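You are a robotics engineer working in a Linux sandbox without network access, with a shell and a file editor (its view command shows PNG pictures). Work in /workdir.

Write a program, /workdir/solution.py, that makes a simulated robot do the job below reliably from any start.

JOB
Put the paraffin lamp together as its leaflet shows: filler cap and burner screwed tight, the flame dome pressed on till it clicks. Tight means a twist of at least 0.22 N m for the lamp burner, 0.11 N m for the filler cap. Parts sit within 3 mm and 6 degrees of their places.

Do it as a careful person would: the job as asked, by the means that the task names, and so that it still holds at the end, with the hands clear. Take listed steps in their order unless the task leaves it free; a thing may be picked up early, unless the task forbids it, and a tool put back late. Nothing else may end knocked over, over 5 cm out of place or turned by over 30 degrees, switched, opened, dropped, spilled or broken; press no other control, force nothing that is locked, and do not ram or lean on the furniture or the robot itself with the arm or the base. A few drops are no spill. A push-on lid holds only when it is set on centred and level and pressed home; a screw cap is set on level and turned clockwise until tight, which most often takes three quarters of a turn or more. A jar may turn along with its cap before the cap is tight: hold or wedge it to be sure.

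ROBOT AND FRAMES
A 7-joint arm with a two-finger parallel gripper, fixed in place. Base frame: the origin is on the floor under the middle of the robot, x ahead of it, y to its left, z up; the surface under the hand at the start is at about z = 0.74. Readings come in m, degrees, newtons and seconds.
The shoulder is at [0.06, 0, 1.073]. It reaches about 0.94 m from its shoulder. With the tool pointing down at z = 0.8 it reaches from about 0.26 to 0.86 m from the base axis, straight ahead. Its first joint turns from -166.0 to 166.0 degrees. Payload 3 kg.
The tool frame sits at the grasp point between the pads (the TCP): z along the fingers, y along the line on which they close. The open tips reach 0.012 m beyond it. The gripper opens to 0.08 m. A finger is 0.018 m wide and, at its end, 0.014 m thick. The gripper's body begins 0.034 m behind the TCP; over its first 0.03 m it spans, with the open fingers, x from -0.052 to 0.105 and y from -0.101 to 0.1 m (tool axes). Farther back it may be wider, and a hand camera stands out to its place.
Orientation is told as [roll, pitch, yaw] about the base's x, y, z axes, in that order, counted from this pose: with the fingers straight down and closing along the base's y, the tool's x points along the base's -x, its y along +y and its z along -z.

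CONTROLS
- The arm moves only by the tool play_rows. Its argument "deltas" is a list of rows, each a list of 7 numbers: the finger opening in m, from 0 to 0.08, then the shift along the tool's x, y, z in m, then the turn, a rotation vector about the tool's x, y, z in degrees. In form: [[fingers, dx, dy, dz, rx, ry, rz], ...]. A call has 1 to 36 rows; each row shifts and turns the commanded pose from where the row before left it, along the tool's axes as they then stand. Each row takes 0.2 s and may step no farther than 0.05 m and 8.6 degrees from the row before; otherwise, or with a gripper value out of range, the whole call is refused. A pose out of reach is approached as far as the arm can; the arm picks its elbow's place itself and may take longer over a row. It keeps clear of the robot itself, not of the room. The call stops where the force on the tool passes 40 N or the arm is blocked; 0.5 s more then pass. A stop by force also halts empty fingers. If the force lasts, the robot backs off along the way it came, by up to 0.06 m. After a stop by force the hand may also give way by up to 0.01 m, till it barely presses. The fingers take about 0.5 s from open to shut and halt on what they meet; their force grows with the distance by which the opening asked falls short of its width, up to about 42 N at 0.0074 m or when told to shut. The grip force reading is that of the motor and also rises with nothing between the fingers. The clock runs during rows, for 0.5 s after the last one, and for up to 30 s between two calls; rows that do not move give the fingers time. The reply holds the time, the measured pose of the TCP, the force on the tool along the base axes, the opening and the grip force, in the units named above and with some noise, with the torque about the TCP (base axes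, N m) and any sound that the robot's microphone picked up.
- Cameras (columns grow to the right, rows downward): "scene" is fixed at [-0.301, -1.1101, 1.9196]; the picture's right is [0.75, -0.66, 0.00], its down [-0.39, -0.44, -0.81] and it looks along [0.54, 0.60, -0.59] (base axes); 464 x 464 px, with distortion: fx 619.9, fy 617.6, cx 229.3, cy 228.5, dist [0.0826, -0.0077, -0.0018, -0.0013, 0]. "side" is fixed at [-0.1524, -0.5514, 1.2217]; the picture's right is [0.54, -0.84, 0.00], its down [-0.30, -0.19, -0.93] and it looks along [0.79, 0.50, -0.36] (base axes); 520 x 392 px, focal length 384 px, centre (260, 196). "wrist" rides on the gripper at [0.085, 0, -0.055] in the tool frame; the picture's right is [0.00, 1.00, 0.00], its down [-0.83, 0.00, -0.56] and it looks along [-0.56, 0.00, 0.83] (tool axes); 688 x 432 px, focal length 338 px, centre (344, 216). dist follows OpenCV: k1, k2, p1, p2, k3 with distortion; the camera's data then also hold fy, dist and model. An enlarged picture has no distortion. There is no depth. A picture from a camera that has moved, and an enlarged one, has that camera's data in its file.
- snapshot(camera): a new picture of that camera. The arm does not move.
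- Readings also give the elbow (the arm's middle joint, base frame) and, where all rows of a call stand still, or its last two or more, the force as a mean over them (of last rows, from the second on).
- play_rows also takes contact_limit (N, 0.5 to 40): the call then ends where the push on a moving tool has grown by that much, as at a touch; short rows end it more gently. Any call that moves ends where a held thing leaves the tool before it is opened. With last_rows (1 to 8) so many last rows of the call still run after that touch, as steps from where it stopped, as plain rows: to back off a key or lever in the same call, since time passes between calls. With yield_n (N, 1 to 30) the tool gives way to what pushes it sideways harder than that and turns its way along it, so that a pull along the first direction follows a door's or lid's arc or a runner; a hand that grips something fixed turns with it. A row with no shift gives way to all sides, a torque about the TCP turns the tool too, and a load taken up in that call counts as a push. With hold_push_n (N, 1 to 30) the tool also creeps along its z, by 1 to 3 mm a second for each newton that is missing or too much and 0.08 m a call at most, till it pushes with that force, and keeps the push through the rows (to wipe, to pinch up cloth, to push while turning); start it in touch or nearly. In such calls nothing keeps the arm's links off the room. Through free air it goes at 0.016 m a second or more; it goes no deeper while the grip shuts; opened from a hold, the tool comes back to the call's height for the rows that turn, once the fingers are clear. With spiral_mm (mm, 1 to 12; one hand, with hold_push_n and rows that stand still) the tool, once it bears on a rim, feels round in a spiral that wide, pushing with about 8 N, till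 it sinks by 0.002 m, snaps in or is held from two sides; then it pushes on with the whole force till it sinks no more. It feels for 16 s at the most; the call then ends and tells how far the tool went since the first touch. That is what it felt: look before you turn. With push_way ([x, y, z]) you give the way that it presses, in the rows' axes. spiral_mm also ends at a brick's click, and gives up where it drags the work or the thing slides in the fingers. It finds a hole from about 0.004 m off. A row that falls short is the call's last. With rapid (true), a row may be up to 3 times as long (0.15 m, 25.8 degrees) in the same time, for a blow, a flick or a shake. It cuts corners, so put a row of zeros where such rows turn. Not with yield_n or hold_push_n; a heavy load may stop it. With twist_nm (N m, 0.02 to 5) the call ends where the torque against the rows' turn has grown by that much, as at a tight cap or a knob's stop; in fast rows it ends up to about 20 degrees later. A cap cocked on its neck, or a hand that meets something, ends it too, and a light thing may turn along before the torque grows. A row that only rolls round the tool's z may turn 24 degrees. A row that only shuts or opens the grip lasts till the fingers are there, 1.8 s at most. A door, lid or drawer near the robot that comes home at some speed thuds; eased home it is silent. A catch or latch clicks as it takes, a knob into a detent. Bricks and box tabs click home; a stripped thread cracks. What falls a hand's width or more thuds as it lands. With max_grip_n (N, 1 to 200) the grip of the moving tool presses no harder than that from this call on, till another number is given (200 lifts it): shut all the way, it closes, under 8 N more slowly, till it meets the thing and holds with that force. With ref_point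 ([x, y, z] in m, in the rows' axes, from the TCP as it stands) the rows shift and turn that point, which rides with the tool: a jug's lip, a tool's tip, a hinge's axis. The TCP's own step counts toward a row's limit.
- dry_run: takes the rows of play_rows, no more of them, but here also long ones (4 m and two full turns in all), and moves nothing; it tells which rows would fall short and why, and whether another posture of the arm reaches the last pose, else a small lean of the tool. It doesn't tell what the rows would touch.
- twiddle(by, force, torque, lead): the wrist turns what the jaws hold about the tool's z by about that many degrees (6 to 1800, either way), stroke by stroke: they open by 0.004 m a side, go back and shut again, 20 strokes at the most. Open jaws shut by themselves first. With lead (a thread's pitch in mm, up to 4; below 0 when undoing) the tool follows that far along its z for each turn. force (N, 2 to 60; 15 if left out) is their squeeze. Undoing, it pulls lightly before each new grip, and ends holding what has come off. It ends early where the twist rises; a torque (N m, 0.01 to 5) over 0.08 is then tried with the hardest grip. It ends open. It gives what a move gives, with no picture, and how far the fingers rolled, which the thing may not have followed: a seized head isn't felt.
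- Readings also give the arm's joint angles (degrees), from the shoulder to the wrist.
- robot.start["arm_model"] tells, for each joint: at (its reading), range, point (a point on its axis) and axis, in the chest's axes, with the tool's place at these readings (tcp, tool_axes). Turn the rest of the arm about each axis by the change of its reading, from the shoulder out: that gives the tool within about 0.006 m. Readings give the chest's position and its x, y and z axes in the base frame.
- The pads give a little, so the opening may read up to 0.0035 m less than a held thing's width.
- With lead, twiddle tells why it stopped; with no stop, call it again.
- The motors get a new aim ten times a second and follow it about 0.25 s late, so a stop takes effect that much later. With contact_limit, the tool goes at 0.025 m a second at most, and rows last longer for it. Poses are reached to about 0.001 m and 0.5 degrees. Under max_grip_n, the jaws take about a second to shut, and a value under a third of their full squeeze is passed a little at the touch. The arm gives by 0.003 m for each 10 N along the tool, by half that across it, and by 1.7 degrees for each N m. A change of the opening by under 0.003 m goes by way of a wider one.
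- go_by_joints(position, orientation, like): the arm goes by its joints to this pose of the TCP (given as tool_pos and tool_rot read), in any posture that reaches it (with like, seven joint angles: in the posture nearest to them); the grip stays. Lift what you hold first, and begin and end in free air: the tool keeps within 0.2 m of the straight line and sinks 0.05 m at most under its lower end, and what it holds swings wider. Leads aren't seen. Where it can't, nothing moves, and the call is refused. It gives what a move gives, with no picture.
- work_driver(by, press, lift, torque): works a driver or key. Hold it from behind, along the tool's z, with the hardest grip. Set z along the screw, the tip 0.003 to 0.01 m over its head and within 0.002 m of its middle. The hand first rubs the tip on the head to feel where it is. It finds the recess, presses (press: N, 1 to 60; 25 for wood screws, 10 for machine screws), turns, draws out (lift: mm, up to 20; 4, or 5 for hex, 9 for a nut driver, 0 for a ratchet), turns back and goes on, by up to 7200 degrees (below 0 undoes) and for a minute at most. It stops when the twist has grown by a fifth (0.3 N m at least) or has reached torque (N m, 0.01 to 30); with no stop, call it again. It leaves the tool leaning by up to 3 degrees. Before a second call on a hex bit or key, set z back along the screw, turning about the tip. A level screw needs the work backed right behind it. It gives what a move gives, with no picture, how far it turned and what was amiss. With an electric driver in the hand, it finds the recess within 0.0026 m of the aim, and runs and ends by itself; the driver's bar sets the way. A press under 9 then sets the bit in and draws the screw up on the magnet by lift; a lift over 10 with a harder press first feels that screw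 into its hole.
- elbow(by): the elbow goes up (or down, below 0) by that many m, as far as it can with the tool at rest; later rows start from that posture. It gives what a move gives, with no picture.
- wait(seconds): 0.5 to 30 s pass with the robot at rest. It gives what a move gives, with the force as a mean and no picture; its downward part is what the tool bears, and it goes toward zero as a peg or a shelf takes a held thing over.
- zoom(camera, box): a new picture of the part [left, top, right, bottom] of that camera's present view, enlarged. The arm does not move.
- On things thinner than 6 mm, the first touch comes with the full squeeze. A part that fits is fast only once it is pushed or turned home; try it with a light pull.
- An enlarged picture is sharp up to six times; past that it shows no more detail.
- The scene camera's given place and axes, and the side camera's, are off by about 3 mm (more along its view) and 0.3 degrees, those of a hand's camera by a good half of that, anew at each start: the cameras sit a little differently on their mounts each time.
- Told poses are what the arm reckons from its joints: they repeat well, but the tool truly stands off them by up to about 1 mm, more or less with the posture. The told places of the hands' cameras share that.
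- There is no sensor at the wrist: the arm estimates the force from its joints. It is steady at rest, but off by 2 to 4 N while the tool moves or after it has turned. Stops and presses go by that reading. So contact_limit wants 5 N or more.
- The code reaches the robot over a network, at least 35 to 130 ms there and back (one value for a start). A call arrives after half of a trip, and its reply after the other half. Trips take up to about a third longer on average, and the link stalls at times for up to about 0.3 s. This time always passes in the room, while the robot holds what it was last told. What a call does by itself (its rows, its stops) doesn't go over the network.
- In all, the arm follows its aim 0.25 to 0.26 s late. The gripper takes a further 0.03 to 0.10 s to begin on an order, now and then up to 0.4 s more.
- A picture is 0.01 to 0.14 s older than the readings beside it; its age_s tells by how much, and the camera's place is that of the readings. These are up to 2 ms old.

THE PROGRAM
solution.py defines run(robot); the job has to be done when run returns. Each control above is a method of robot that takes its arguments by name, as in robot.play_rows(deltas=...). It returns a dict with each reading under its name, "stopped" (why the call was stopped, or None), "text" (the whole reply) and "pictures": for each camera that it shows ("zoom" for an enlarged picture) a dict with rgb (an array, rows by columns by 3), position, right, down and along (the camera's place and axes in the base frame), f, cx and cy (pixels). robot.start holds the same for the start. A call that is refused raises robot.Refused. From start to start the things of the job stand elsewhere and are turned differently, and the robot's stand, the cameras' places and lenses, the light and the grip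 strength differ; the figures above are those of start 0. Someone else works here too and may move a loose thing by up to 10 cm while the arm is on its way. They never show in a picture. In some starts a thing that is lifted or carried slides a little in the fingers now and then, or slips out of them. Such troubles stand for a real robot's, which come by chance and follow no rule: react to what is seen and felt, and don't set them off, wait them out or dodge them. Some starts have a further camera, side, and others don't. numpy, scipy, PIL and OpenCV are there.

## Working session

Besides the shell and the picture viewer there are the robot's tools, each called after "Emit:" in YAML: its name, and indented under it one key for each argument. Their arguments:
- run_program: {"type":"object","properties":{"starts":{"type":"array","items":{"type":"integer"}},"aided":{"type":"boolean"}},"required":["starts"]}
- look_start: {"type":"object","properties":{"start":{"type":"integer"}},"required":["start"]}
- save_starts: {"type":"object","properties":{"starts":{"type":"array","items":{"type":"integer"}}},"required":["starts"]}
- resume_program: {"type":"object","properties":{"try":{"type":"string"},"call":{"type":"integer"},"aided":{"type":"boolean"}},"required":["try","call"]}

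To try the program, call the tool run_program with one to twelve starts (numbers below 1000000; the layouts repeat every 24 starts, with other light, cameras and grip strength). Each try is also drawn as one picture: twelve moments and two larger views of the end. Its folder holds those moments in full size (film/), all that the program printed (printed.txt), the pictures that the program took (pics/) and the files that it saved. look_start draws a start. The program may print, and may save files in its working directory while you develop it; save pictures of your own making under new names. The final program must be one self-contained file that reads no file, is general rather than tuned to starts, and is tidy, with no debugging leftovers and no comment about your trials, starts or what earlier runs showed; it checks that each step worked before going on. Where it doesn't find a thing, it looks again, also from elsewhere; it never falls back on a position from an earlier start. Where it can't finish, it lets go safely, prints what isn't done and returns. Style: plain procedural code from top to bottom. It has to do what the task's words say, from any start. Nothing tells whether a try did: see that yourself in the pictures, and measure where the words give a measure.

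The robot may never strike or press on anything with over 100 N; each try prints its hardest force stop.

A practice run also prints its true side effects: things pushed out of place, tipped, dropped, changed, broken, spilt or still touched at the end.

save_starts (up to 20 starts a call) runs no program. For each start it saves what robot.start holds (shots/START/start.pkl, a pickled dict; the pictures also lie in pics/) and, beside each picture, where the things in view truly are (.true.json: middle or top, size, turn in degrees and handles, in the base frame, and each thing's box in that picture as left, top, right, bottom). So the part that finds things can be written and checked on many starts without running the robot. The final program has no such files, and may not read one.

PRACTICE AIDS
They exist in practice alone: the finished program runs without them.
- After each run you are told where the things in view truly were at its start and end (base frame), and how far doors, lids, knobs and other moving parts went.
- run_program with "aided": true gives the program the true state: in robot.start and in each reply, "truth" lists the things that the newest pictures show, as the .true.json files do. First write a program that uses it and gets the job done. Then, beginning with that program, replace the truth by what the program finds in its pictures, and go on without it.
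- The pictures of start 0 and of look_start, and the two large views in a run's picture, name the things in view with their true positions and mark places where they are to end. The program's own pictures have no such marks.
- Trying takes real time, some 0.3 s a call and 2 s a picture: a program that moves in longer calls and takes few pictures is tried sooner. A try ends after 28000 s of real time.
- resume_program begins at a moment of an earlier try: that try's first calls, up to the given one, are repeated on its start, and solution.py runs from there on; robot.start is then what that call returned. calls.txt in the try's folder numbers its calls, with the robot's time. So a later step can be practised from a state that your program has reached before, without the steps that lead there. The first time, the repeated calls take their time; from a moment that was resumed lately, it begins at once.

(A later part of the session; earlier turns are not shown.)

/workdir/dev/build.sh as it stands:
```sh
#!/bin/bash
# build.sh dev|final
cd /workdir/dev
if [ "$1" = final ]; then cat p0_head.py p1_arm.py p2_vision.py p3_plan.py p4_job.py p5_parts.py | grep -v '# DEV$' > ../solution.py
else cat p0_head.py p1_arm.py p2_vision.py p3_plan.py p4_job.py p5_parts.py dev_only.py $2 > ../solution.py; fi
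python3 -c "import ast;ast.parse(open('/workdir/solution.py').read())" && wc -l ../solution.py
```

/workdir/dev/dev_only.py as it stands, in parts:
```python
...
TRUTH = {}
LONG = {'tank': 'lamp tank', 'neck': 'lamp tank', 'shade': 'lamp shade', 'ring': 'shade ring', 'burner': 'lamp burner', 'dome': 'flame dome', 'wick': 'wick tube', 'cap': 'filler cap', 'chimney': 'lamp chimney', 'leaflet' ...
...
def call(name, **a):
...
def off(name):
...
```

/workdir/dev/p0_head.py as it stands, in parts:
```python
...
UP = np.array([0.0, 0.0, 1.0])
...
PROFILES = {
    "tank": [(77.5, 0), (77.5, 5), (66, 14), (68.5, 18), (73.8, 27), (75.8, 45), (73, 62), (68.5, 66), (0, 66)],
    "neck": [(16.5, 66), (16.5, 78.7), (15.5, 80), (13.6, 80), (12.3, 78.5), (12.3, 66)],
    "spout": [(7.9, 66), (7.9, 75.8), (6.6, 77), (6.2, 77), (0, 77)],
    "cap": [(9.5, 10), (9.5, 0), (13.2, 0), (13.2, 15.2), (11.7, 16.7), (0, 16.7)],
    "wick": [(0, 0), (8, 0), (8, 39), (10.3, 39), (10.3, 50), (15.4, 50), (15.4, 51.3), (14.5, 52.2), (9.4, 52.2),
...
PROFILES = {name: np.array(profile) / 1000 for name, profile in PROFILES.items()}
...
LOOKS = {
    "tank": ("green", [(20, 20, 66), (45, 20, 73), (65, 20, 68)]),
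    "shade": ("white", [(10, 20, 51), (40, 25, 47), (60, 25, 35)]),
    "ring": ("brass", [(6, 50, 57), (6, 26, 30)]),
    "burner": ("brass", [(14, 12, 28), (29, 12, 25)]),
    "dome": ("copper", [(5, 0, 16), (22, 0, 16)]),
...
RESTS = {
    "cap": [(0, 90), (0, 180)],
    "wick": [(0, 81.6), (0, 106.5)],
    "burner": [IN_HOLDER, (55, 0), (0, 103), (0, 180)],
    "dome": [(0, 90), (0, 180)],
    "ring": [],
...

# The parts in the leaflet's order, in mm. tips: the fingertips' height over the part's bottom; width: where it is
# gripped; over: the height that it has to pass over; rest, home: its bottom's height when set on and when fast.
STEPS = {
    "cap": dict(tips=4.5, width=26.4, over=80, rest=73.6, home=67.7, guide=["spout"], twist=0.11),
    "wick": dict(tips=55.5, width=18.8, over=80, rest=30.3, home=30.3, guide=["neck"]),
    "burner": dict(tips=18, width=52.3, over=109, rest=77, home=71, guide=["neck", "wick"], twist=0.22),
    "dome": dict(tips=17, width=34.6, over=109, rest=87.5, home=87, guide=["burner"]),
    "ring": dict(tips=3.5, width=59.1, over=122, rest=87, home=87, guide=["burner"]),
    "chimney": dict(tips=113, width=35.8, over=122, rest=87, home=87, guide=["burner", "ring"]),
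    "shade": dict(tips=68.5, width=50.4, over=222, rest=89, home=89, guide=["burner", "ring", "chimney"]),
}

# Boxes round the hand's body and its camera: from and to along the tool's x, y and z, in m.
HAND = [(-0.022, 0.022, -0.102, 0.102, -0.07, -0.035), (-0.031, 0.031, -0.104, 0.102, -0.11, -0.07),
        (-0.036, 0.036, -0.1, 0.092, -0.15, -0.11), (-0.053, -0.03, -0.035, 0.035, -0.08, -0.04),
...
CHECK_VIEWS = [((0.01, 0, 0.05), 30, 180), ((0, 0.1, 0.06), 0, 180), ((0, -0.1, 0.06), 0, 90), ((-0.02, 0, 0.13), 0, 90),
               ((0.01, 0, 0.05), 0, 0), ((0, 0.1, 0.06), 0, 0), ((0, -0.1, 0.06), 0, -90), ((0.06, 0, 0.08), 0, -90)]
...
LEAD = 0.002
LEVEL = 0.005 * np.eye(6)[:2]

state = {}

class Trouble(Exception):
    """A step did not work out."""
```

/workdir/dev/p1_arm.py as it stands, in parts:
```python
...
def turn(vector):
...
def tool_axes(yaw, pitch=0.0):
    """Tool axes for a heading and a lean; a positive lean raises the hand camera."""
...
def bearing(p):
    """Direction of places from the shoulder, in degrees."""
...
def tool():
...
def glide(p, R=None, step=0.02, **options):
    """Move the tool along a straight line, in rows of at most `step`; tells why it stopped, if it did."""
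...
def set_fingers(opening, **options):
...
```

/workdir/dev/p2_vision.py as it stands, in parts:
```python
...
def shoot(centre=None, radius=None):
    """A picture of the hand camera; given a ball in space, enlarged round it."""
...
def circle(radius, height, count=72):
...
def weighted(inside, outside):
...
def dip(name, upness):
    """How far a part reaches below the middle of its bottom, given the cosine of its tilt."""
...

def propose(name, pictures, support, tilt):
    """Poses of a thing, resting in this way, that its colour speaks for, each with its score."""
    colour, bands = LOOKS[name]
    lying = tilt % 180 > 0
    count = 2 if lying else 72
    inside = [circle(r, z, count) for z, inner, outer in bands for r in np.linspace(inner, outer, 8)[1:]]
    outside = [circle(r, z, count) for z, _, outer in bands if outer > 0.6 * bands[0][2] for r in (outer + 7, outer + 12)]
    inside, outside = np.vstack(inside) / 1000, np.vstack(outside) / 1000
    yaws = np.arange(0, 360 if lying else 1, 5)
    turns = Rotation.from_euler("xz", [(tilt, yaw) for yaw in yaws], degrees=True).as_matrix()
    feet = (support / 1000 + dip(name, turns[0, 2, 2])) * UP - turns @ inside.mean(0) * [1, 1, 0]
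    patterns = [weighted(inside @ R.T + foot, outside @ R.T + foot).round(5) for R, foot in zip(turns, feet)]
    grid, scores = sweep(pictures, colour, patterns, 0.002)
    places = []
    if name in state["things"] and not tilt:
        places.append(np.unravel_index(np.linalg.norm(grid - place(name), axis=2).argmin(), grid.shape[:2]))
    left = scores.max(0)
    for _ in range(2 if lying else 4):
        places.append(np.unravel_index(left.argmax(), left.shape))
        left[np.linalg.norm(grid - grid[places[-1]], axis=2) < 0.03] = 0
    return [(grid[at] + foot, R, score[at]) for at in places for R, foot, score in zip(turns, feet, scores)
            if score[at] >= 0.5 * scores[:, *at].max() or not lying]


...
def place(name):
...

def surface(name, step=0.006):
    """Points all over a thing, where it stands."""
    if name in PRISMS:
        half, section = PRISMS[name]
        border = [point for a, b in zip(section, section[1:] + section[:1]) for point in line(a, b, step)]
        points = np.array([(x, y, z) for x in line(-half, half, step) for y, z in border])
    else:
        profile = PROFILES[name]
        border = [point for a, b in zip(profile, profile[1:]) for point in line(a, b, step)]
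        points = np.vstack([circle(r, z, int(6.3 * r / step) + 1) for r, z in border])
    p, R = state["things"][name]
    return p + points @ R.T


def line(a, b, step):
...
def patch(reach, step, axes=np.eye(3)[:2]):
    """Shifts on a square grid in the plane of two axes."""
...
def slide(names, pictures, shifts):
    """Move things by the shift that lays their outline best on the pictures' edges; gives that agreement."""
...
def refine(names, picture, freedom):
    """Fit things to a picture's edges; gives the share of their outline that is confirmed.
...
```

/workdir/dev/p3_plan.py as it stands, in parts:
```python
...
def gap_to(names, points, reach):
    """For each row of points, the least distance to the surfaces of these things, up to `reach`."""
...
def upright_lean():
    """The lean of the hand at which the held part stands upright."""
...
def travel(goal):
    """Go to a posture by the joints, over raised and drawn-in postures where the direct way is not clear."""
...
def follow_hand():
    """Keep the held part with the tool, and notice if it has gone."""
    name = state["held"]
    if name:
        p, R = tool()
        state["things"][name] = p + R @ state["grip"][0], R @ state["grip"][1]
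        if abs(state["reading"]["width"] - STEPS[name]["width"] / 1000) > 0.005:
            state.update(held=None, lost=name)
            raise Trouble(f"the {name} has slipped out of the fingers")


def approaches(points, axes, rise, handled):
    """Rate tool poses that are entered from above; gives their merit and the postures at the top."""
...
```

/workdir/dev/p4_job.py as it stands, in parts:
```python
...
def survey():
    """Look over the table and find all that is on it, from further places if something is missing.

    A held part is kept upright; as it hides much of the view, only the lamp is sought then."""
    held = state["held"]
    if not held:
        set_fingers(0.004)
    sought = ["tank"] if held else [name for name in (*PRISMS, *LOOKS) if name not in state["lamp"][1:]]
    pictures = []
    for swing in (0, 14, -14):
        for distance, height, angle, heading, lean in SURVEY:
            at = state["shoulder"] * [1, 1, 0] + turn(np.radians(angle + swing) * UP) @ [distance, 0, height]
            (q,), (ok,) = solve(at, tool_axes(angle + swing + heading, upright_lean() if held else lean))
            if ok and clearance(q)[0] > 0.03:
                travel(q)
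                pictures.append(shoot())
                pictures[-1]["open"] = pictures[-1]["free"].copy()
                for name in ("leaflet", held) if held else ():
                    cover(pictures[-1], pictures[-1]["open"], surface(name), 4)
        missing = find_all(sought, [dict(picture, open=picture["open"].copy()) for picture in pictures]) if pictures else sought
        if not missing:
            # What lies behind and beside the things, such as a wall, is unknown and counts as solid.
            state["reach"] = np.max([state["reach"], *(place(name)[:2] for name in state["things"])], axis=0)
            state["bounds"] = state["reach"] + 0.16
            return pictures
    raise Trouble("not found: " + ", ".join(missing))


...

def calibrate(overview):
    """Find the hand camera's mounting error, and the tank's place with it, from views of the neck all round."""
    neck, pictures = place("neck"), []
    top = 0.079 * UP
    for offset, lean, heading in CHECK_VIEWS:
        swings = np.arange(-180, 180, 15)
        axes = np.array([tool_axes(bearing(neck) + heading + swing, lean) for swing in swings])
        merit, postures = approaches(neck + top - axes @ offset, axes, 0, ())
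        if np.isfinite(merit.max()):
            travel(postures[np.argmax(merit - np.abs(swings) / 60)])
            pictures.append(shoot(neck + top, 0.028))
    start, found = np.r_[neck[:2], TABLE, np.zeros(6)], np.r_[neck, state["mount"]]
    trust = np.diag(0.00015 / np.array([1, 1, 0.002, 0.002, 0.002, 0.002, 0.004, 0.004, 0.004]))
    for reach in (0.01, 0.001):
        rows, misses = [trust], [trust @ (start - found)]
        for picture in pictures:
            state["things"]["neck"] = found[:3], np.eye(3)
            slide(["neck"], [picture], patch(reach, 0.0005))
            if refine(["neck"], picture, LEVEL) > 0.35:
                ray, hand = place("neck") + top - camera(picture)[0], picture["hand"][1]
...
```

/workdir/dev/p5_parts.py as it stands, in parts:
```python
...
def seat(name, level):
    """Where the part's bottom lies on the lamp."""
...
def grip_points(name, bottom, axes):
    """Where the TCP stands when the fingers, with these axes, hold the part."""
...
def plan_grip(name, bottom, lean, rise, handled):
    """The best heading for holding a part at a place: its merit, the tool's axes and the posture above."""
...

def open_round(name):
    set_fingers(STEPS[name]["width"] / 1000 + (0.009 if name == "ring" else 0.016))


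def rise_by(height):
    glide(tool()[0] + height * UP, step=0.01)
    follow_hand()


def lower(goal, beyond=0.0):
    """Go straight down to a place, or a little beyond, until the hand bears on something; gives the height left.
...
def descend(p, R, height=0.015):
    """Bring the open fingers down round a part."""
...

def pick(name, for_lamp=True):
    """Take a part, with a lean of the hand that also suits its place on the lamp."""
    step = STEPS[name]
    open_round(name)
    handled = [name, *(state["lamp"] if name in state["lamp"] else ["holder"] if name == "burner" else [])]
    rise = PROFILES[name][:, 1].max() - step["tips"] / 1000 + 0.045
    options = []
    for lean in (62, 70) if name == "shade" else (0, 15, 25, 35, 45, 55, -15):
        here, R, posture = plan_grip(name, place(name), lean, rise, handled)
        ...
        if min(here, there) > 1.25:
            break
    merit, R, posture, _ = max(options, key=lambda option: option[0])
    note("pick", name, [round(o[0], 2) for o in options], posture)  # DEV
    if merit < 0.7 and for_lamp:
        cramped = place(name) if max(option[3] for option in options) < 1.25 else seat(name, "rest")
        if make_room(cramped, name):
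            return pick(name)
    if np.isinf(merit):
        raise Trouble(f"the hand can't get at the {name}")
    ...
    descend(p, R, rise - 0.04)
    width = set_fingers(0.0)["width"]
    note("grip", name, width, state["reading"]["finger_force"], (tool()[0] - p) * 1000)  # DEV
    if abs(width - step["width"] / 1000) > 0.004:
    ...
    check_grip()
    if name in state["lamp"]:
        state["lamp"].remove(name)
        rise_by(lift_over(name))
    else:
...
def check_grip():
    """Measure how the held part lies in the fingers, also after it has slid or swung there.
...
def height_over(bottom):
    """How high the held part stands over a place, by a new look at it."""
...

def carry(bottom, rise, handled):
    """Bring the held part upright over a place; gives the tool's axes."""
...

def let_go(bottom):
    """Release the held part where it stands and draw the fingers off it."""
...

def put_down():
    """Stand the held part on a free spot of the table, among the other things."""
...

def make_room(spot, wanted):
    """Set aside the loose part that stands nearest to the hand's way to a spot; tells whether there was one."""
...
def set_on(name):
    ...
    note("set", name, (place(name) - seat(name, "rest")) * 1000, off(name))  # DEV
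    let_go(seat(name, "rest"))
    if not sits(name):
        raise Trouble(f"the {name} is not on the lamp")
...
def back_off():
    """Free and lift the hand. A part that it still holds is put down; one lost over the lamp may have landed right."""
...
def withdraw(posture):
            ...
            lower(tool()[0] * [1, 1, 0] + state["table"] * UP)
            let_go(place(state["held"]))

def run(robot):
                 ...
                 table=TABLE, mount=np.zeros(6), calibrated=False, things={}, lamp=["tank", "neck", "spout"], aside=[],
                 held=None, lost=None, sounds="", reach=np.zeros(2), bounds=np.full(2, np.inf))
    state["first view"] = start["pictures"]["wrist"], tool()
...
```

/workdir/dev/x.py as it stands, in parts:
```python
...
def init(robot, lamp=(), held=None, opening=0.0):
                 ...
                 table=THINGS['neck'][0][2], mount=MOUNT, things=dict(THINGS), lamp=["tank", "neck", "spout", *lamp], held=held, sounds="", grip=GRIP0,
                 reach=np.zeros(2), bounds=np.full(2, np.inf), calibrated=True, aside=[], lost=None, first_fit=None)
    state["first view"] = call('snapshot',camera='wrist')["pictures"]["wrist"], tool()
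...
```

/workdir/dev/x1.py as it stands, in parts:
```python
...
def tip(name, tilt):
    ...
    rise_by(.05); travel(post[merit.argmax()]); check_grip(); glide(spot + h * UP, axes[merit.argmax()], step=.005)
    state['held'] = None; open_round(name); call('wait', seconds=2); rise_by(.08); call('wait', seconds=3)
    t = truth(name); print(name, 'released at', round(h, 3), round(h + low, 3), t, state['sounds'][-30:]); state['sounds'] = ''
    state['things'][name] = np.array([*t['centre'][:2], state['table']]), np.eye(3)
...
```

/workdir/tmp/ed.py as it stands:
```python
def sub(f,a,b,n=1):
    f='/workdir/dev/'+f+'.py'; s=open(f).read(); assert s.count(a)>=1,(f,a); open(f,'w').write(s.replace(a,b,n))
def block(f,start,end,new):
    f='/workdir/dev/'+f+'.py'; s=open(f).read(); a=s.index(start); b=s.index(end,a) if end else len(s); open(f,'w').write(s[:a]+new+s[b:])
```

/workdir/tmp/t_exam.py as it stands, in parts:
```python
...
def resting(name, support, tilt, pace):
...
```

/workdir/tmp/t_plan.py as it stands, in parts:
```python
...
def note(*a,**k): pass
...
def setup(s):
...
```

View /workdir/tmp/m.png

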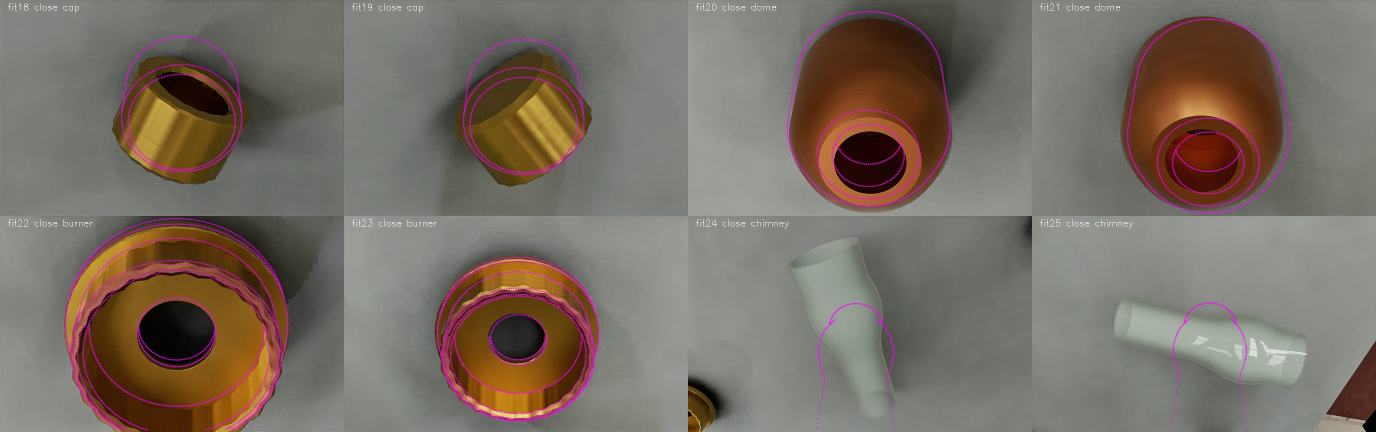

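```bash
cd /workdir/tmp; cp -r ../dev ../tmp/dev_backup_c5; python3 - <<'E'
from ed import *
# head
block('p0_head','# The parts in the leaflet','# Boxes round','''# The parts in the leaflet's order, in mm. tips: the fingertips' height over the part's bottom; width: where it is
# gripped; side: the grip's height on it if it has fallen; over: the height that it has to pass over; rest, home: its
# bottom's height when set on and when fast.
STEPS = {
    "cap": dict(tips=4.5, width=26.4, side=9, over=80, rest=73.6, home=67.7, guide=["spout"], twist=0.11),
    "wick": dict(tips=55.5, width=18.8, side=67, over=80, rest=30.3, home=30.3, guide=["neck"]),
    "burner": dict(tips=18, width=52.3, side=24, over=109, rest=77, home=71, guide=["neck", "wick"], twist=0.22),
    "dome": dict(tips=17, width=34.6, side=17, over=109, rest=87.5, home=87, guide=["burner"]),
    "ring": dict(tips=3.5, width=59.1, side=5, over=122, rest=87, home=87, guide=["burner"]),
    "chimney": dict(tips=113, width=35.8, side=90, over=122, rest=87, home=87, guide=["burner", "ring"]),
    "shade": dict(tips=68.5, width=50.4, side=78, over=222, rest=89, home=89, guide=["burner", "ring", "chimney"]),
}

''')
sub('p0_head','LEVEL = 0.005 * np.eye(6)[:2]\n','LEVEL = 0.005 * np.eye(6)[:2]\nSPIN = np.vstack([LEVEL, 0.05 * np.eye(6)[5]])\n')
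# vision
block('p2_vision','def propose(','    patterns = [weighted(inside @ R.T + foot','''def resting(name, support, tilt, pivot, pace):
    """Offsets of the bottom and axes of a part that rests in this way, turned about a pivot on its axis."""
    yaws = np.arange(0, 360 if tilt % 180 else 1, pace)
    turns = Rotation.from_euler("xz", [(tilt, yaw) for yaw in yaws], degrees=True).as_matrix()
    return (support / 1000 + dip(name, turns[0, 2, 2])) * UP - pivot * turns[:, :, 2] * [1, 1, 0], turns


def propose(name, pictures, support, tilt):
    """Poses of a thing, resting in this way, that its colour speaks for, each with its score."""
    colour, bands = LOOKS[name]
    lying = tilt % 180 > 0
    count = 2 if lying else 72
    inside = [circle(r, z, count) for z, inner, outer in bands for r in np.linspace(inner, outer, 8)[1:]]
    outside = [circle(r, z, count) for z, _, outer in bands if outer > 0.6 * bands[0][2] for r in (outer + 7, outer + 12)]
    inside, outside = np.vstack(inside) / 1000, np.vstack(outside) / 1000
    feet, turns = resting(name, support, tilt, inside[:, 2].mean(), 5)
''')
sub('p2_vision','''def surface(name''','''def upright(name):
    return state["things"][name][1][2, 2] > 0.9


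def surface(name''')
# plan
sub('p3_plan','''        if abs(state["reading"]["width"] - STEPS[name]["width"] / 1000) > 0.005:
            state.update(held=None, lost=name)
''','''        if abs(state["reading"]["width"] - state["width"]) > 0.005:
            state.update(held=None, lost=name)
            state["dropped"].add(name)
''')
open('/workdir/dev/p3_plan.py','a').write('''

def face(spot, offset, lean, heading):
    """Bring a spot to a place in the tool's frame, as near to this heading as can be; tells whether it could."""
    swings = np.arange(-180, 180, 15)
    axes = np.array([tool_axes(bearing(spot) + heading + swing, lean) for swing in swings])
    merit, postures = approaches(spot - axes @ offset, axes, 0, ())
    if np.isfinite(merit.max()):
        travel(postures[np.argmax(merit - np.abs(swings) / 60)])
    return np.isfinite(merit.max())
''')
block('p4_job','    for offset, lean, heading in CHECK_VIEWS','    start, found =','''    for view in CHECK_VIEWS:
        if face(neck + top, *view):
            pictures.append(shoot(neck + top, 0.028))
''')
sub('p4_job','''            return pictures
    raise''','''            return pictures
        state["dropped"].update(set(missing) & set(STEPS))
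    raise''')
sub('p4_job','def calibrate(','''def examine(name):
    """Tell from close by how a dropped part has come to rest."""
    half, (p, R) = PROFILES[name][:, 1].max() / 2, state["things"][name]
    middle, pictures = p + half * R[:, 2], []
    set_fingers(0.004)
    for lean, heading in ((15, -60), (15, 60), (35, 180)):
        if face(middle, (0, 0, 0.07 + half), lean, heading):
            pictures.append(shoot(middle, max(half, PROFILES[name][:, 0].max()) + 0.015))
    fits = []
    for rest in [(0, 0), *RESTS[name]]:
        for foot, axes in zip(*resting(name, *rest, half, 4)):
            state["things"][name] = [*middle[:2], state["table"]] + foot, axes
            fits.append((slide([name], pictures, patch(0.01, 0.0007)), state["things"][name]))
    agreement, state["things"][name] = max(fits, key=lambda fit: fit[0])
    for picture in pictures:
        refine([name], picture, SPIN)
        note("examine", name, agreement, state["things"][name][1][:, 2], off(name), picture=picture, names=[name])  # DEV
    if agreement < 0.22:
        raise Trouble(f"it is not clear how the {name} lies")


def calibrate(''')
# parts
block('p5_parts','def pick(name','    open_round(name)\n    handled','''def grasp(name):
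    """Shut the fingers on a part and measure how it lies in them."""
    width = set_fingers(0.0)["width"]
    note("grip", name, width, state["reading"]["finger_force"])  # DEV
    if not -0.004 < width - STEPS[name]["width"] / 1000 < (0.004 if upright(name) else 0.013):
        raise Trouble(f"the fingers missed the {name}")
    p, R = tool()
    bottom, axes = state["things"][name]
    axis = axes[:, 2] @ R
    along = STEPS[name]["side"] / 1000
    square = turn([0, np.arctan2(axis[0], axis[2]), 0])
    offset = ((bottom - p) @ R + along * axis) * [1, 0, 1] - along * square[:, 2]
    state.update(held=name, width=width, grip=(offset, square), first_fit=None if upright(name) else (1, 0))
    check_grip()


def pick(name, for_lamp=True):
    """Take a part, with a lean of the hand that also suits its place on the lamp."""
    step = STEPS[name]
    if name in state["dropped"] and name not in state["lamp"]:
        stand_up(name)
''')
block('p5_parts','    width = set_fingers(0.0)["width"]\n    note("grip", name, width, state["reading"]["finger_force"], (tool','    if name in state["lamp"]:\n        state["lamp"].remove','    grasp(name)\n')
block('p5_parts','def carry(','        if np.isinf(merit):','''def carry(bottom, rise, handled, short=0):
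    """Bring the held part over a place, upright or so many degrees short of it; gives the tool's axes."""
    name = state["held"]
    for _ in range(3):
        offset, axes = state["grip"]
        merit, R, posture = plan_grip(name, bottom, upright_lean() - short, rise, handled)
''')
block('p5_parts','def put_down(','def make_room(','''def free_spots(name):
    """A few well separated spots of the table, among the other things, that leave the most room."""
    others = [other for other in state["things"] if other != name]
    known = np.array([place(other)[:2] for other in others])
    spots = np.array([(x, y, state["table"]) for x in line(known[:, 0].min(), known[:, 0].max(), 0.02)
                      for y in line(known[:, 1].min(), known[:, 1].max(), 0.02) if 0.42 < np.hypot(x, y) < 0.75])
    room = gap_to(others, spots[:, None] + np.outer([0.02, 0.1], UP), 0.16).min(1)
    room -= 0.03 * np.linalg.norm(spots - place(name), axis=1)
    chosen = []
    for spot in spots[np.argsort(-room)]:
        if len(chosen) < 4 and all(np.linalg.norm(spot - other) > 0.08 for other in chosen):
            chosen.append(spot)
    return chosen


def put_down():
    """Set the held part on a free spot of the table, as upright as the hand can bring it there."""
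    name, lean = state["held"], upright_lean()
    spots = free_spots(name)
    plans = ((spot + dip(name, np.cos(np.radians(short))) * UP, short) for short in line(0, lean, 5) for spot in spots)
    bottom, short = next((plan for plan in plans if plan_grip(name, plan[0], lean - plan[1], 0.04, ())[0] > 0.3), (spots[0], 0))
    note("put down", name, bottom, lean, short)  # DEV
    R = carry(bottom, 0.04, (), short)
    p = grip_points(name, bottom, R)
    glide(p + 0.012 * UP, R)
    if lower(p, 0.006) > 0.002 and height_over(bottom) > 0.008:
        raise Trouble(f"the {name} does not go down to the table")
    let_go(bottom)


def plan_fallen(name):
    """The best grip on a fallen part: its merit, the TCP, the tool's axes, the opening and the posture above.

    The hand leans towards the part's top. Where there is no room, the pads close askew and swing the part round."""
    bottom, R = state["things"][name]
    middle, heading = bottom + STEPS[name]["side"] / 1000 * R[:, 2], np.degrees(np.arctan2(R[1, 2], R[0, 2]))
    axes = np.array([tool_axes(heading + yaw, lean) for yaw in range(0, 360, 15) for lean in range(-30, 61, 10)] * 2)
    points = middle - np.repeat([0, 0.006], len(axes) // 2)[:, None] * axes[:, :, 2]
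    points[:, 2] = np.maximum(points[:, 2], state["table"] + 0.003 - 0.012 * axes[:, 2, 2] + 0.009 * np.abs(axes[:, 2, 0]))
    across, skew, along = (R[:, 2] @ axes).T
    cost = np.abs(np.degrees(np.arctan2(across, -along)) - 15) / 60 + 40 * np.linalg.norm(points - middle, axis=1)
    openings = ((STEPS[name]["width"] + 18 * np.abs(skew)) / np.sqrt(1.0001 - skew ** 2) + 16).round() / 1000
    options = []
    for opening in np.unique(openings[(np.abs(skew) < 0.72) & (openings < 0.084)]):
        these = np.flatnonzero(openings == opening)
        state["opening"], was = min(opening, 0.08), state["opening"]
        merit, postures = approaches(points[these], axes[these], 0.1, [name])
        state["opening"] = was
        options += zip(merit - cost[these] - 1.5 * np.abs(skew[these]), points[these], axes[these], [min(opening, 0.08)] * len(these), postures)
    return max(options, key=lambda option: option[0])


def stand_up(name):
    """Stand a dropped part upright on the table; one that is upside down takes two turns."""
    for _ in range(5):
        examine(name)
        if upright(name):
            state["dropped"].remove(name)
            return
        merit, p, R, opening, posture = plan_fallen(name)
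        note("fallen", name, merit, opening, posture, R[:, 2], state["things"][name][1][:, 2] @ R)  # DEV
        if np.isinf(merit):
            if make_room(place(name), name):
                continue
            raise Trouble(f"the hand can't get at the fallen {name}")
        travel(posture)
        set_fingers(opening)
        descend(p, R, 0.03)
        grasp(name)
        rise_by(0.1)
        put_down()
        survey()
    raise Trouble(f"the {name} does not stay upright")


''')
sub('p5_parts','held=None, lost=None, sounds=""','held=None, lost=None, dropped=set(), sounds=""')
sub('x_lib','aside=[], lost=None','aside=[], lost=None, dropped=set(), width=start["width"]')
E
cd ..; dev/build.sh dev; cat > tmp/t_feas.py <<'E'
from t_plan import *
import t_plan
rng=np.random.default_rng(0)
for name in sys.argv[1].split(','):
  res=[]
  for s in range(12):
    for k in range(int(sys.argv[2])):
        setup(s)
        for n in STEPS:
            if n==name: break
            state['things'][n]=seat(n,'home'),np.eye(3); state['lamp'].append(n)
        p0=place(name)*[1,1,0]+.74*UP; rests=[r for r in RESTS[name] if r[1]]
        while True:
            feet,turns=resting(name,*rests[rng.integers(len(rests))],0,5); i=rng.integers(len(feet))
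            state['things'][name]=p0+feet[i]+np.r_[rng.normal(0,.03,2),0],turns[i]
            others=[n for n in state['things'] if n!=name]
            if gap_to(others,surface(name)[None],.01).min()>.004 and gap_to(['holder'],(surface(name).mean(0)*[1,1,0]+.795*UP)[None,None],.01).min()>.009: break
        t0=time.time(); merit,p,R,op,q=plan_fallen(name); a=state['things'][name][1][:,2]@R
        res.append('%d:'%s+('X' if np.isinf(merit) else '%.0f/%.0f'%(np.degrees(np.arctan2(a[0],-a[2])),np.degrees(np.arcsin(abs(a[1]))))))
  print(name,' '.join(res),'%.1fs'%(time.time()-t0))
E
cd tmp; python3 t_feas.py wick,chimney,shade,cap 3
```

```text
1453 ../solution.py
wick 0:62/0 0:106/0 0:116/0 1:X 1:133/43 1:-102/0 2:61/15 2:-78/44 2:X 3:-129/29 3:129/29 3:98/44 4:X 4:-97/14 4:X 5:87/0 5:103/43 5:89/29 6:X 6:127/14 6:-42/0 7:62/0 7:86/0 7:62/0 8:107/14 8:-31/15 8:86/0 9:X 9:X 9:X 10:107/14 10:98/44 10:-91/15 11:96/0 11:106/0 11:116/0 3.2s
chimney 0:X 0:X 0:65/0 1:-85/0 1:105/0 1:105/0 2:85/0 2:76/30 2:75/0 3:85/0 3:-85/0 3:75/0 4:-65/0 4:-65/0 4:85/0 5:95/0 5:85/0 5:75/15 6:95/0 6:X 6:105/15 7:X 7:X 7:75/0 8:X 8:65/15 8:75/0 9:65/0 9:76/30 9:-105/15 10:X 10:-106/30 10:X 11:65/15 11:75/0 11:75/0 1.7s
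shade 0:X 0:-46/0 0:-69/13 1:76/0 1:X 1:76/0 2:76/0 2:76/0 2:-69/0 3:X 3:X 3:76/0 4:76/0 4:X 4:X 5:X 5:X 5:-79/13 6:X 6:X 6:77/14 7:X 7:X 7:77/14 8:-68/0 8:-72/26 8:X 9:X 9:78/29 9:-79/13 10:-69/13 10:-68/0 10:-47/14 11:X 11:-46/0 11:76/0 1.4s
cap 0:160/0 0:90/0 0:70/0 1:-60/0 1:-150/0 1:160/0 2:120/0 2:100/0 2:160/0 3:160/0 3:160/0 3:160/0 4:160/0 4:100/15 4:160/0 5:90/45 5:170/0 5:170/0 6:160/0 6:160/0 6:70/0 7:90/0 7:160/0 7:160/0 8:X 8:X 8:80/0 9:X 9:100/0 9:-160/0 10:70/0 10:160/0 10:-150/0 11:180/0 11:X 11:170/0 5.6s
```

```bash
cd /workdir/tmp; cat > t_feas2.py <<'E'
from t_plan import *
rng=np.random.default_rng(0)
SIDES={'wick':[(67,18.8),(20,16),(45,30.8)],'chimney':[(90,35.8),(120,35.8),(38,52.4),(10,45)],'shade':[(78,50.4)],'cap':[(9,26.4)],'dome':[(17,34.6)]}
def feas(name,side,width,rolls,maxskew=.72):
    bottom, R = state["things"][name]
    middle, heading = bottom + side / 1000 * R[:, 2], np.degrees(np.arctan2(R[1, 2], R[0, 2]))
    axes = np.array([tool_axes(heading + yaw, lean)@turn([np.radians(r),0,0]) for yaw in range(0, 360, 15) for lean in range(-30, 61, 15) for r in rolls])
    across, skew, along = (R[:, 2] @ axes).T
    openings = ((width + 18 * np.abs(skew)) / np.sqrt(1.0001 - skew ** 2) + 14)/1000
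    openings=np.ceil(openings/.005)*.005
    need=state["table"] + 0.002 - 0.012 * axes[:, 2, 2] + 0.009 * np.abs(axes[:, 2, 0])+(openings/2+.014)*np.abs(axes[:,2,1])
    back=np.maximum(0.005,(need-middle[2])/-axes[:,2,2]); points=middle-back[:,None]*axes[:,:,2]
    good=(np.abs(skew) < maxskew) & (openings < 0.086)&(back<.009)
    for opening in np.unique(openings[good]):
        these = np.flatnonzero((openings == opening)&good); state['opening']=min(opening,.08)
        if np.isfinite(approaches(points[these], axes[these], 0.05, [name])[0].max()): return True
    return False
for name in sys.argv[1].split(','):
  res=[]
  for s in range(12):
    for k in range(int(sys.argv[2])):
        setup(s)
        for n in STEPS:
            if n==name: break
            state['things'][n]=seat(n,'home'),np.eye(3); state['lamp'].append(n)
        p0=place(name)*[1,1,0]+.74*UP; rests=[r for r in RESTS[name] if r[1]]
        while True:
            feet,turns=resting(name,*rests[rng.integers(len(rests))],0,5); i=rng.integers(len(feet))
            state['things'][name]=p0+feet[i]+np.r_[rng.normal(0,.03,2),0],turns[i]
            others=[n for n in state['things'] if n!=name]
            if gap_to(others,surface(name)[None],.01).min()>.004 and gap_to(['holder'],(surface(name).mean(0)*[1,1,0]+.795*UP)[None,None],.01).min()>.009: break
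        r='%d(%.2f):'%(s,np.hypot(*surface(name).mean(0)[:2]))
        if feas(name,*SIDES[name][0],[0]): continue
        for n in STEPS:
            if n!=name and n not in state['lamp']: del state['things'][n]
        r+='loose ' if feas(name,*SIDES[name][0],[0]) else ('R' if feas(name,*SIDES[name][0],[-20,-10,10,20]) else '')+('S' if any(feas(name,*sd,[0]) for sd in SIDES[name][1:]) else '')
        keep=dict(state['things']); state['things']={name:keep[name]}
        if r.endswith(':'): r+='obst' if feas(name,*SIDES[name][0],[0]) else 'reach'
        res.append(r)
  print(name,len(res),'of',12*int(sys.argv[2]),' '.join(res))
E
time python3 t_feas2.py wick,chimney,shade,cap,dome 5
```

```text
wick 12 of 60 1(0.81):loose  1(0.77):S 2(0.66):S 4(0.99):reach 6(0.86):R 6(0.87):obst 9(0.86):obst 9(0.89):S 9(0.92):reach 9(0.99):reach 9(0.97):reach 10(0.83):S
chimney 10 of 60 0(1.05):reach 0(0.96):reach 1(0.84):RS 4(0.79):RS 6(0.92):S 9(0.89):S 10(0.96):S 10(0.92):R 10(0.91):S 10(0.92):S
shade 33 of 60 1(0.74):reach 1(0.79):reach 1(0.79):R 2(0.84):reach 2(0.82):R 2(0.85):reach 2(0.87):reach 3(0.81):reach 3(0.82):reach 3(0.84):reach 4(0.79):reach 4(0.80):reach 4(0.80):reach 5(0.86):reach 6(0.84):reach 6(0.77):reach 6(0.79):reach 6(0.81):obst 7(0.64):reach 7(0.64):obst 7(0.72):reach 7(0.67):reach 8(0.81):reach 8(0.81):reach 8(0.90):reach 8(0.81):reach 8(0.79):reach 9(0.91):reach 9(0.93):reach 10(0.64):reach 11(0.84):reach 11(0.85):reach 11(0.86):reach
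cap 14 of 60 2(0.70):loose  4(0.88):loose  5(0.62):obst 5(0.61):loose  8(0.71):obst 9(0.89):loose  9(0.85):loose  9(0.87):loose  9(0.85):loose  10(0.92):reach 10(0.90):loose  10(0.92):obst 10(0.93):obst 11(0.74):loose 
dome 6 of 60 6(0.91):loose  6(0.92):loose  7(0.93):reach 7(0.90):obst 7(0.92):obst 11(0.96):reach
real	7m9.881s
user	6m55.619s
sys	0m2.594s
```

```bash
cd /workdir/tmp; python3 - <<'E'
from ed import *
block('p0_head','# The parts in the leaflet','# Boxes round','''# The parts in the leaflet's order, in mm. tips: the fingertips' height over the part's bottom; width: where it is
# gripped; over: the height that it has to pass over; rest, home: its bottom's height when set on and when fast.
STEPS = {
    "cap": dict(tips=4.5, width=26.4, over=80, rest=73.6, home=67.7, guide=["spout"], twist=0.11),
    "wick": dict(tips=55.5, width=18.8, over=80, rest=30.3, home=30.3, guide=["neck"]),
    "burner": dict(tips=18, width=52.3, over=109, rest=77, home=71, guide=["neck", "wick"], twist=0.22),
    "dome": dict(tips=17, width=34.6, over=109, rest=87.5, home=87, guide=["burner"]),
    "ring": dict(tips=3.5, width=59.1, over=122, rest=87, home=87, guide=["burner"]),
    "chimney": dict(tips=113, width=35.8, over=122, rest=87, home=87, guide=["burner", "ring"]),
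    "shade": dict(tips=68.5, width=50.4, over=222, rest=89, home=89, guide=["burner", "ring", "chimney"]),
}

# Where a fallen part can be gripped, the best place first: height along it and width there, in mm.
SIDES = {"cap": [(9, 26.4)], "wick": [(67, 18.8), (22, 16)], "burner": [(24, 56)], "dome": [(17, 34.6)],
         "chimney": [(90, 35.8), (120, 35.8), (38, 52.4)], "shade": [(79, 50.4)]}

''')
block('p5_parts','def open_round(','def rise_by(','''def open_round(name, width=None):
    set_fingers((width or STEPS[name]["width"] / 1000) + (0.009 if name == "ring" else 0.016))


''')
block('p5_parts','def grasp(','def pick(','''def grasp(name, width):
    """Shut the fingers on a part, which squares it to the pads, and measure how it lies in them."""
    reading = set_fingers(0.0)["width"]
    note("grip", name, reading, state["reading"]["finger_force"])  # DEV
    if abs(reading - width) > (0.004 if upright(name) else 0.007):
        raise Trouble(f"the fingers missed the {name}")
    p, R = tool()
    bottom, axis = (place(name) - p) @ R, state["things"][name][1][:, 2] @ R
    square, along = turn([0, np.arctan2(axis[0], axis[2]), 0]), -bottom @ axis
    state.update(held=name, width=reading, grip=((bottom + along * (axis - square[:, 2])) * [1, 0, 1], square))
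    state["first_fit"] = None if upright(name) else (1, 0)
    check_grip()


''')
sub('p5_parts','    grasp(name)\n    if name in state["lamp"]','    grasp(name, step["width"] / 1000)\n    if name in state["lamp"]')
block('p5_parts','def let_go(','def free_spots(','''def let_go():
    """Release the held part where it stands and draw the fingers off it."""
    name, state["held"] = state["held"], None
    open_round(name, state["width"] + 0.001)
    rise_by(0.075 if name == "shade" else 0.05)


''')
sub('p5_parts','    let_go(seat(name, "rest"))\n','    let_go()\n')
sub('p5_parts','let_go(place(state["held"]))','let_go()')
block('p5_parts','def put_down(','def make_room(','''def put_down():
    """Set the held part on a free spot of the table: so nearly upright that it will stand, or else on its side."""
    name, lean = state["held"], upright_lean()
    steady = np.degrees(np.arctan(1.2 * PROFILES[name][1, 0] / PROFILES[name][:, 1].max()))
    flat = min((tilt for _, tilt in RESTS[name] if tilt), default=0)
    spots = free_spots(name)
    plans = [(spot + dip(name, np.cos(np.radians(tilt))) * UP, np.copysign(tilt, lean))
             for tilt in (*np.arange(0, min(steady, 45), 5), *np.arange(flat, flat + 31, 5)) for spot in spots]
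    bottom, tilt = next((plan for plan in plans if plan_grip(name, plan[0], lean - plan[1], 0.04, ())[0] > 0), plans[0])
    note("put down", name, bottom, lean, tilt)  # DEV
    R = carry(bottom, 0.04, (), tilt)
    p = grip_points(name, bottom, R)
    glide(p + 0.012 * UP, R)
    if lower(p, 0.006) > 0.002 and height_over(bottom) > 0.008:
        raise Trouble(f"the {name} does not go down to the table")
    if not tilt:
        state["things"][name] = bottom, np.eye(3)
    let_go()


def plan_fallen(name, height, width):
    """The best grip at this place on a fallen part: its merit, the TCP, the tool's axes, the opening, the posture above.

    The hand leans towards the part's top. Where there is no room, the pads close askew and swing the part round."""
    bottom, R = state["things"][name]
    middle, heading = bottom + height * R[:, 2], np.degrees(np.arctan2(R[1, 2], R[0, 2]))
    axes = np.array([tool_axes(heading + yaw, lean) for yaw in range(0, 360, 15) for lean in range(-25, 56, 10)] * 2)
    points = middle - np.repeat([0, 0.006], len(axes) // 2)[:, None] * axes[:, :, 2]
    points[:, 2] = np.maximum(points[:, 2], state["table"] + 0.003 - 0.012 * axes[:, 2, 2] + 0.009 * np.abs(axes[:, 2, 0]))
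    across, skew, along = np.abs(R[:, 2] @ axes * [1, 1, 0]).T + np.outer(UP, R[:, 2] @ axes[:, :, 2].T)
    cost = np.degrees(np.arctan2(across, -along)) / 60 + 1.5 * skew + 40 * np.linalg.norm(points - middle, axis=1)
    openings = np.round((width + 0.018 * skew) / np.sqrt(1.0001 - skew ** 2) + 0.016, 3)
    options, was = [], state["opening"]
    for opening in np.unique(openings[(skew < 0.72) & (openings <= 0.08)]):
        state["opening"], these = opening, openings == opening
        merit, postures = approaches(points[these], axes[these], 0.1, [name])
        options += zip(merit - cost[these], points[these], axes[these], openings[these], postures)
    state["opening"] = was
    return max(options, key=lambda option: option[0])


def stand_up(name):
    """Stand a dropped part upright on the table. One that lies awkwardly is first laid down in a better way."""
    for _ in range(5):
        examine(name)
        if upright(name):
            state["dropped"].remove(name)
            return
        for height, width in np.array(SIDES[name]) / 1000:
            merit, p, R, opening, posture = plan_fallen(name, height, width)
            note("fallen", name, height, merit, opening, posture, R[:, 2], state["things"][name][1][:, 2] @ R)  # DEV
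            if np.isfinite(merit):
                break
        if np.isfinite(merit):
            travel(posture)
            set_fingers(float(opening))
            descend(p, R, 0.03)
            grasp(name, width)
            rise_by(0.1)
            put_down()
            survey()
        elif not make_room(place(name), name):
            raise Trouble(f"the hand can't get at the fallen {name}")
    raise Trouble(f"the {name} does not stay upright")


''')
sub('p5_parts','''    across, skew, along = np.abs(R[:, 2] @ axes * [1, 1, 0]).T + np.outer(UP, R[:, 2] @ axes[:, :, 2].T)
    cost = np.degrees(np.arctan2(across, -along)) / 60 + 1.5 * skew + 40 * np.linalg.norm(points - middle, axis=1)
''','''    axis = R[:, 2] @ axes
    skew, lean = np.abs(axis[:, 1]), np.degrees(np.arctan2(axis[:, 0], -axis[:, 2]))
    cost = np.abs(lean - 15) / 60 + 1.5 * skew + 40 * np.linalg.norm(points - middle, axis=1)
''')
sub('p5_parts','def carry(bottom, rise, handled, short=0)','def carry(bottom, rise, handled, tilt=0)')
sub('p5_parts','upright_lean() - short','upright_lean() - tilt')
sub('p5_parts','upright or so many degrees short of it','upright or at this tilt')
E
cd ..; cat dev/mkstate.py; cat dev/x_state.py | cut -c1-300; tail -5 runs/033_start1/calls.txt
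```

```text
import pickle,numpy as np,sys
p,w,things,mount,tag,names,grip,T=pickle.load(open(f'/workdir/runs/{sys.argv[1]}.pkl','rb'))
s='THINGS={'+','.join('%r:(np.array(%r),np.array(%r))'%(k,v[0].round(6).tolist(),v[1].round(6).tolist()) for k,v in things.items())+'}\n'
grip=grip or (np.zeros(3),np.eye(3))
s+='MOUNT=np.array(%r)\nGRIP0=(np.array(%r),np.array(%r))\n'%(mount.tolist(),grip[0].tolist(),grip[1].tolist())
open('/workdir/dev/x_state.py','w').write(s)
THINGS={'leaflet':(np.array([0.99, -0.348, 0.74]),np.array([[0.034899, 0.999391, 0.0], [-0.999391, 0.034899, 0.0], [0.0, 0.0, 1.0]])),'holder':(np.array([0.618, -0.344, 0.74]),np.array([[0.207912, 0.978148, 0.0], [-0.978148, 0.207912, 0.0], [0.0, 0.0, 1.0]])),'tank':(np.array([0.662188, -0.14328, 0.
MOUNT=np.array([0.001807281996121983, 0.000884179942141034, -0.0008257116783958777, 0.0002424960327062133, -0.0016970076568891572, -0.003002880799108409])
GRIP0=(np.array([0.0, 0.0, 0.0]),np.array([[1.0, 0.0, 0.0], [0.0, 1.0, 0.0], [0.0, 0.0, 1.0]]))
312 482.9 s snapshot
313 484.8 s go_by_joints
314 484.9 s snapshot
315 487.4 s go_by_joints
316 487.5 s snapshot
```

```bash
cd /workdir; python3 dev/mkstate.py 033_start1/fit25; cat > dev/x1.py <<'E'
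def run(robot):
    init(robot, opening=0.004); state['dropped'] = {'cap', 'wick', 'chimney', 'shade', 'burner'}
    survey()
    for name in ('chimney', 'cap', 'wick', 'shade'):
        try: stand_up(name)
        except Trouble as t: print(name, t); note('TROUBLE', t); back_off(); survey()
        call('snapshot', camera='scene'); print(TRUTH[LONG[name]], state['sounds'])
E
cat dev/x_state.py dev/x_lib.py dev/x1.py > dev/x.py; dev/build.sh dev x.py
```

```text
1482 ../solution.py
```

Emit:
resume_program:
  try: "033_start1"
  call: 316
  aided: true

```text
start 1: the program crashed; ended at 1054 s after 242 calls; force stops 0; side effects: pl shade was dropped, not set down; pl chimney was dropped, not set down; picture: runs/034_start1/film.png
truly, at the start (base frame, m): lamp tank middle [0.662, -0.142, 0.78], turned 179.0 degrees; wick tube middle [0.773, -0.265, 0.78], turned 79.0 degrees; shade ring middle [0.653, 0.029, 0.746], turned -22.0 degrees; lamp chimney middle [0.761, -0.371, 0.807], turned 81.0 degrees; lamp shade middle [0.693, 0.232, 0.782], turned 28.0 degrees; filler cap middle [0.8, -0.041, 0.749], turned 67.0 degrees; lamp burner middle [0.627, -0.38, 0.799], turned -75.0 degrees; flame dome middle [0.832, -0.148, 0.757], turned 115.0 degrees
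truly, at the end (base frame, m): lamp tank middle [0.662, -0.142, 0.78], turned 179.0 degrees; wick tube middle [0.738, -0.265, 0.753], turned 99.0 degrees; shade ring middle [0.655, 0.035, 0.747], turned -21.0 degrees; lamp chimney middle [0.622, -0.055, 0.766], turned 114.0 degrees; lamp shade middle [0.472, 0.244, 0.782], turned -127.0 degrees; filler cap middle [0.449, 0.165, 0.749], turned -22.0 degrees; lamp burner middle [0.448, -0.11, 0.755], turned 58.0 degrees; flame dome middle [0.749, -0.052, 0.757], turned 116.0 degrees
chimney the arm was stopped on its way: the held thing left the tool; the commanded pose is now the measured one
{'name': 'lamp chimney', 'centre': [0.622, -0.055, 0.766], 'size': [0.053, 0.053, 0.135], 'yaw': 114.0, 'tilt': 97, 'foot_top_z': [0.727, 0.804]} thud
{'name': 'filler cap', 'centre': [0.449, 0.165, 0.749], 'size': [0.027, 0.027, 0.017], 'yaw': -22.0, 'tilt': 0, 'foot_top_z': [0.74, 0.757]} thud
wick the fingers missed the wick
{'name': 'wick tube', 'centre': [0.738, -0.265, 0.753], 'size': [0.031, 0.031, 0.079], 'yaw': 99.0, 'tilt': 81, 'foot_top_z': [0.729, 0.777]} thud
shade the fingers missed the shade
Traceback (most recent call last):
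  File "solution.py", line 1480, in run
    try: stand_up(name)
         ~~~~~~~~^^^^^^
  File "solution.py", line 1081, in stand_up
    grasp(name, width)
    ~~~~~^^^^^^^^^^^^^
  File "solution.py", line 900, in grasp
    raise Trouble(f"the fingers missed the {name}")
<run_path>.Trouble: the fingers missed the shade

During handling of the above exception, another exception occurred:

Traceback (most recent call last):
  File "solution.py", line 1481, in run
    except Trouble as t: print(name, t); note('TROUBLE', t); back_off(); survey()
                                                                         ~~~~~~^^
  File "solution.py", line 718, in survey
    travel(q)
    ~~~~~~^^^
  File "solution.py", line 663, in travel
    raise Trouble(f"the arm was stopped on its way: {stopped}")
<run_path>.Trouble: the arm was stopped on its way: the held thing left the tool; the commanded pose is now the measured one
```

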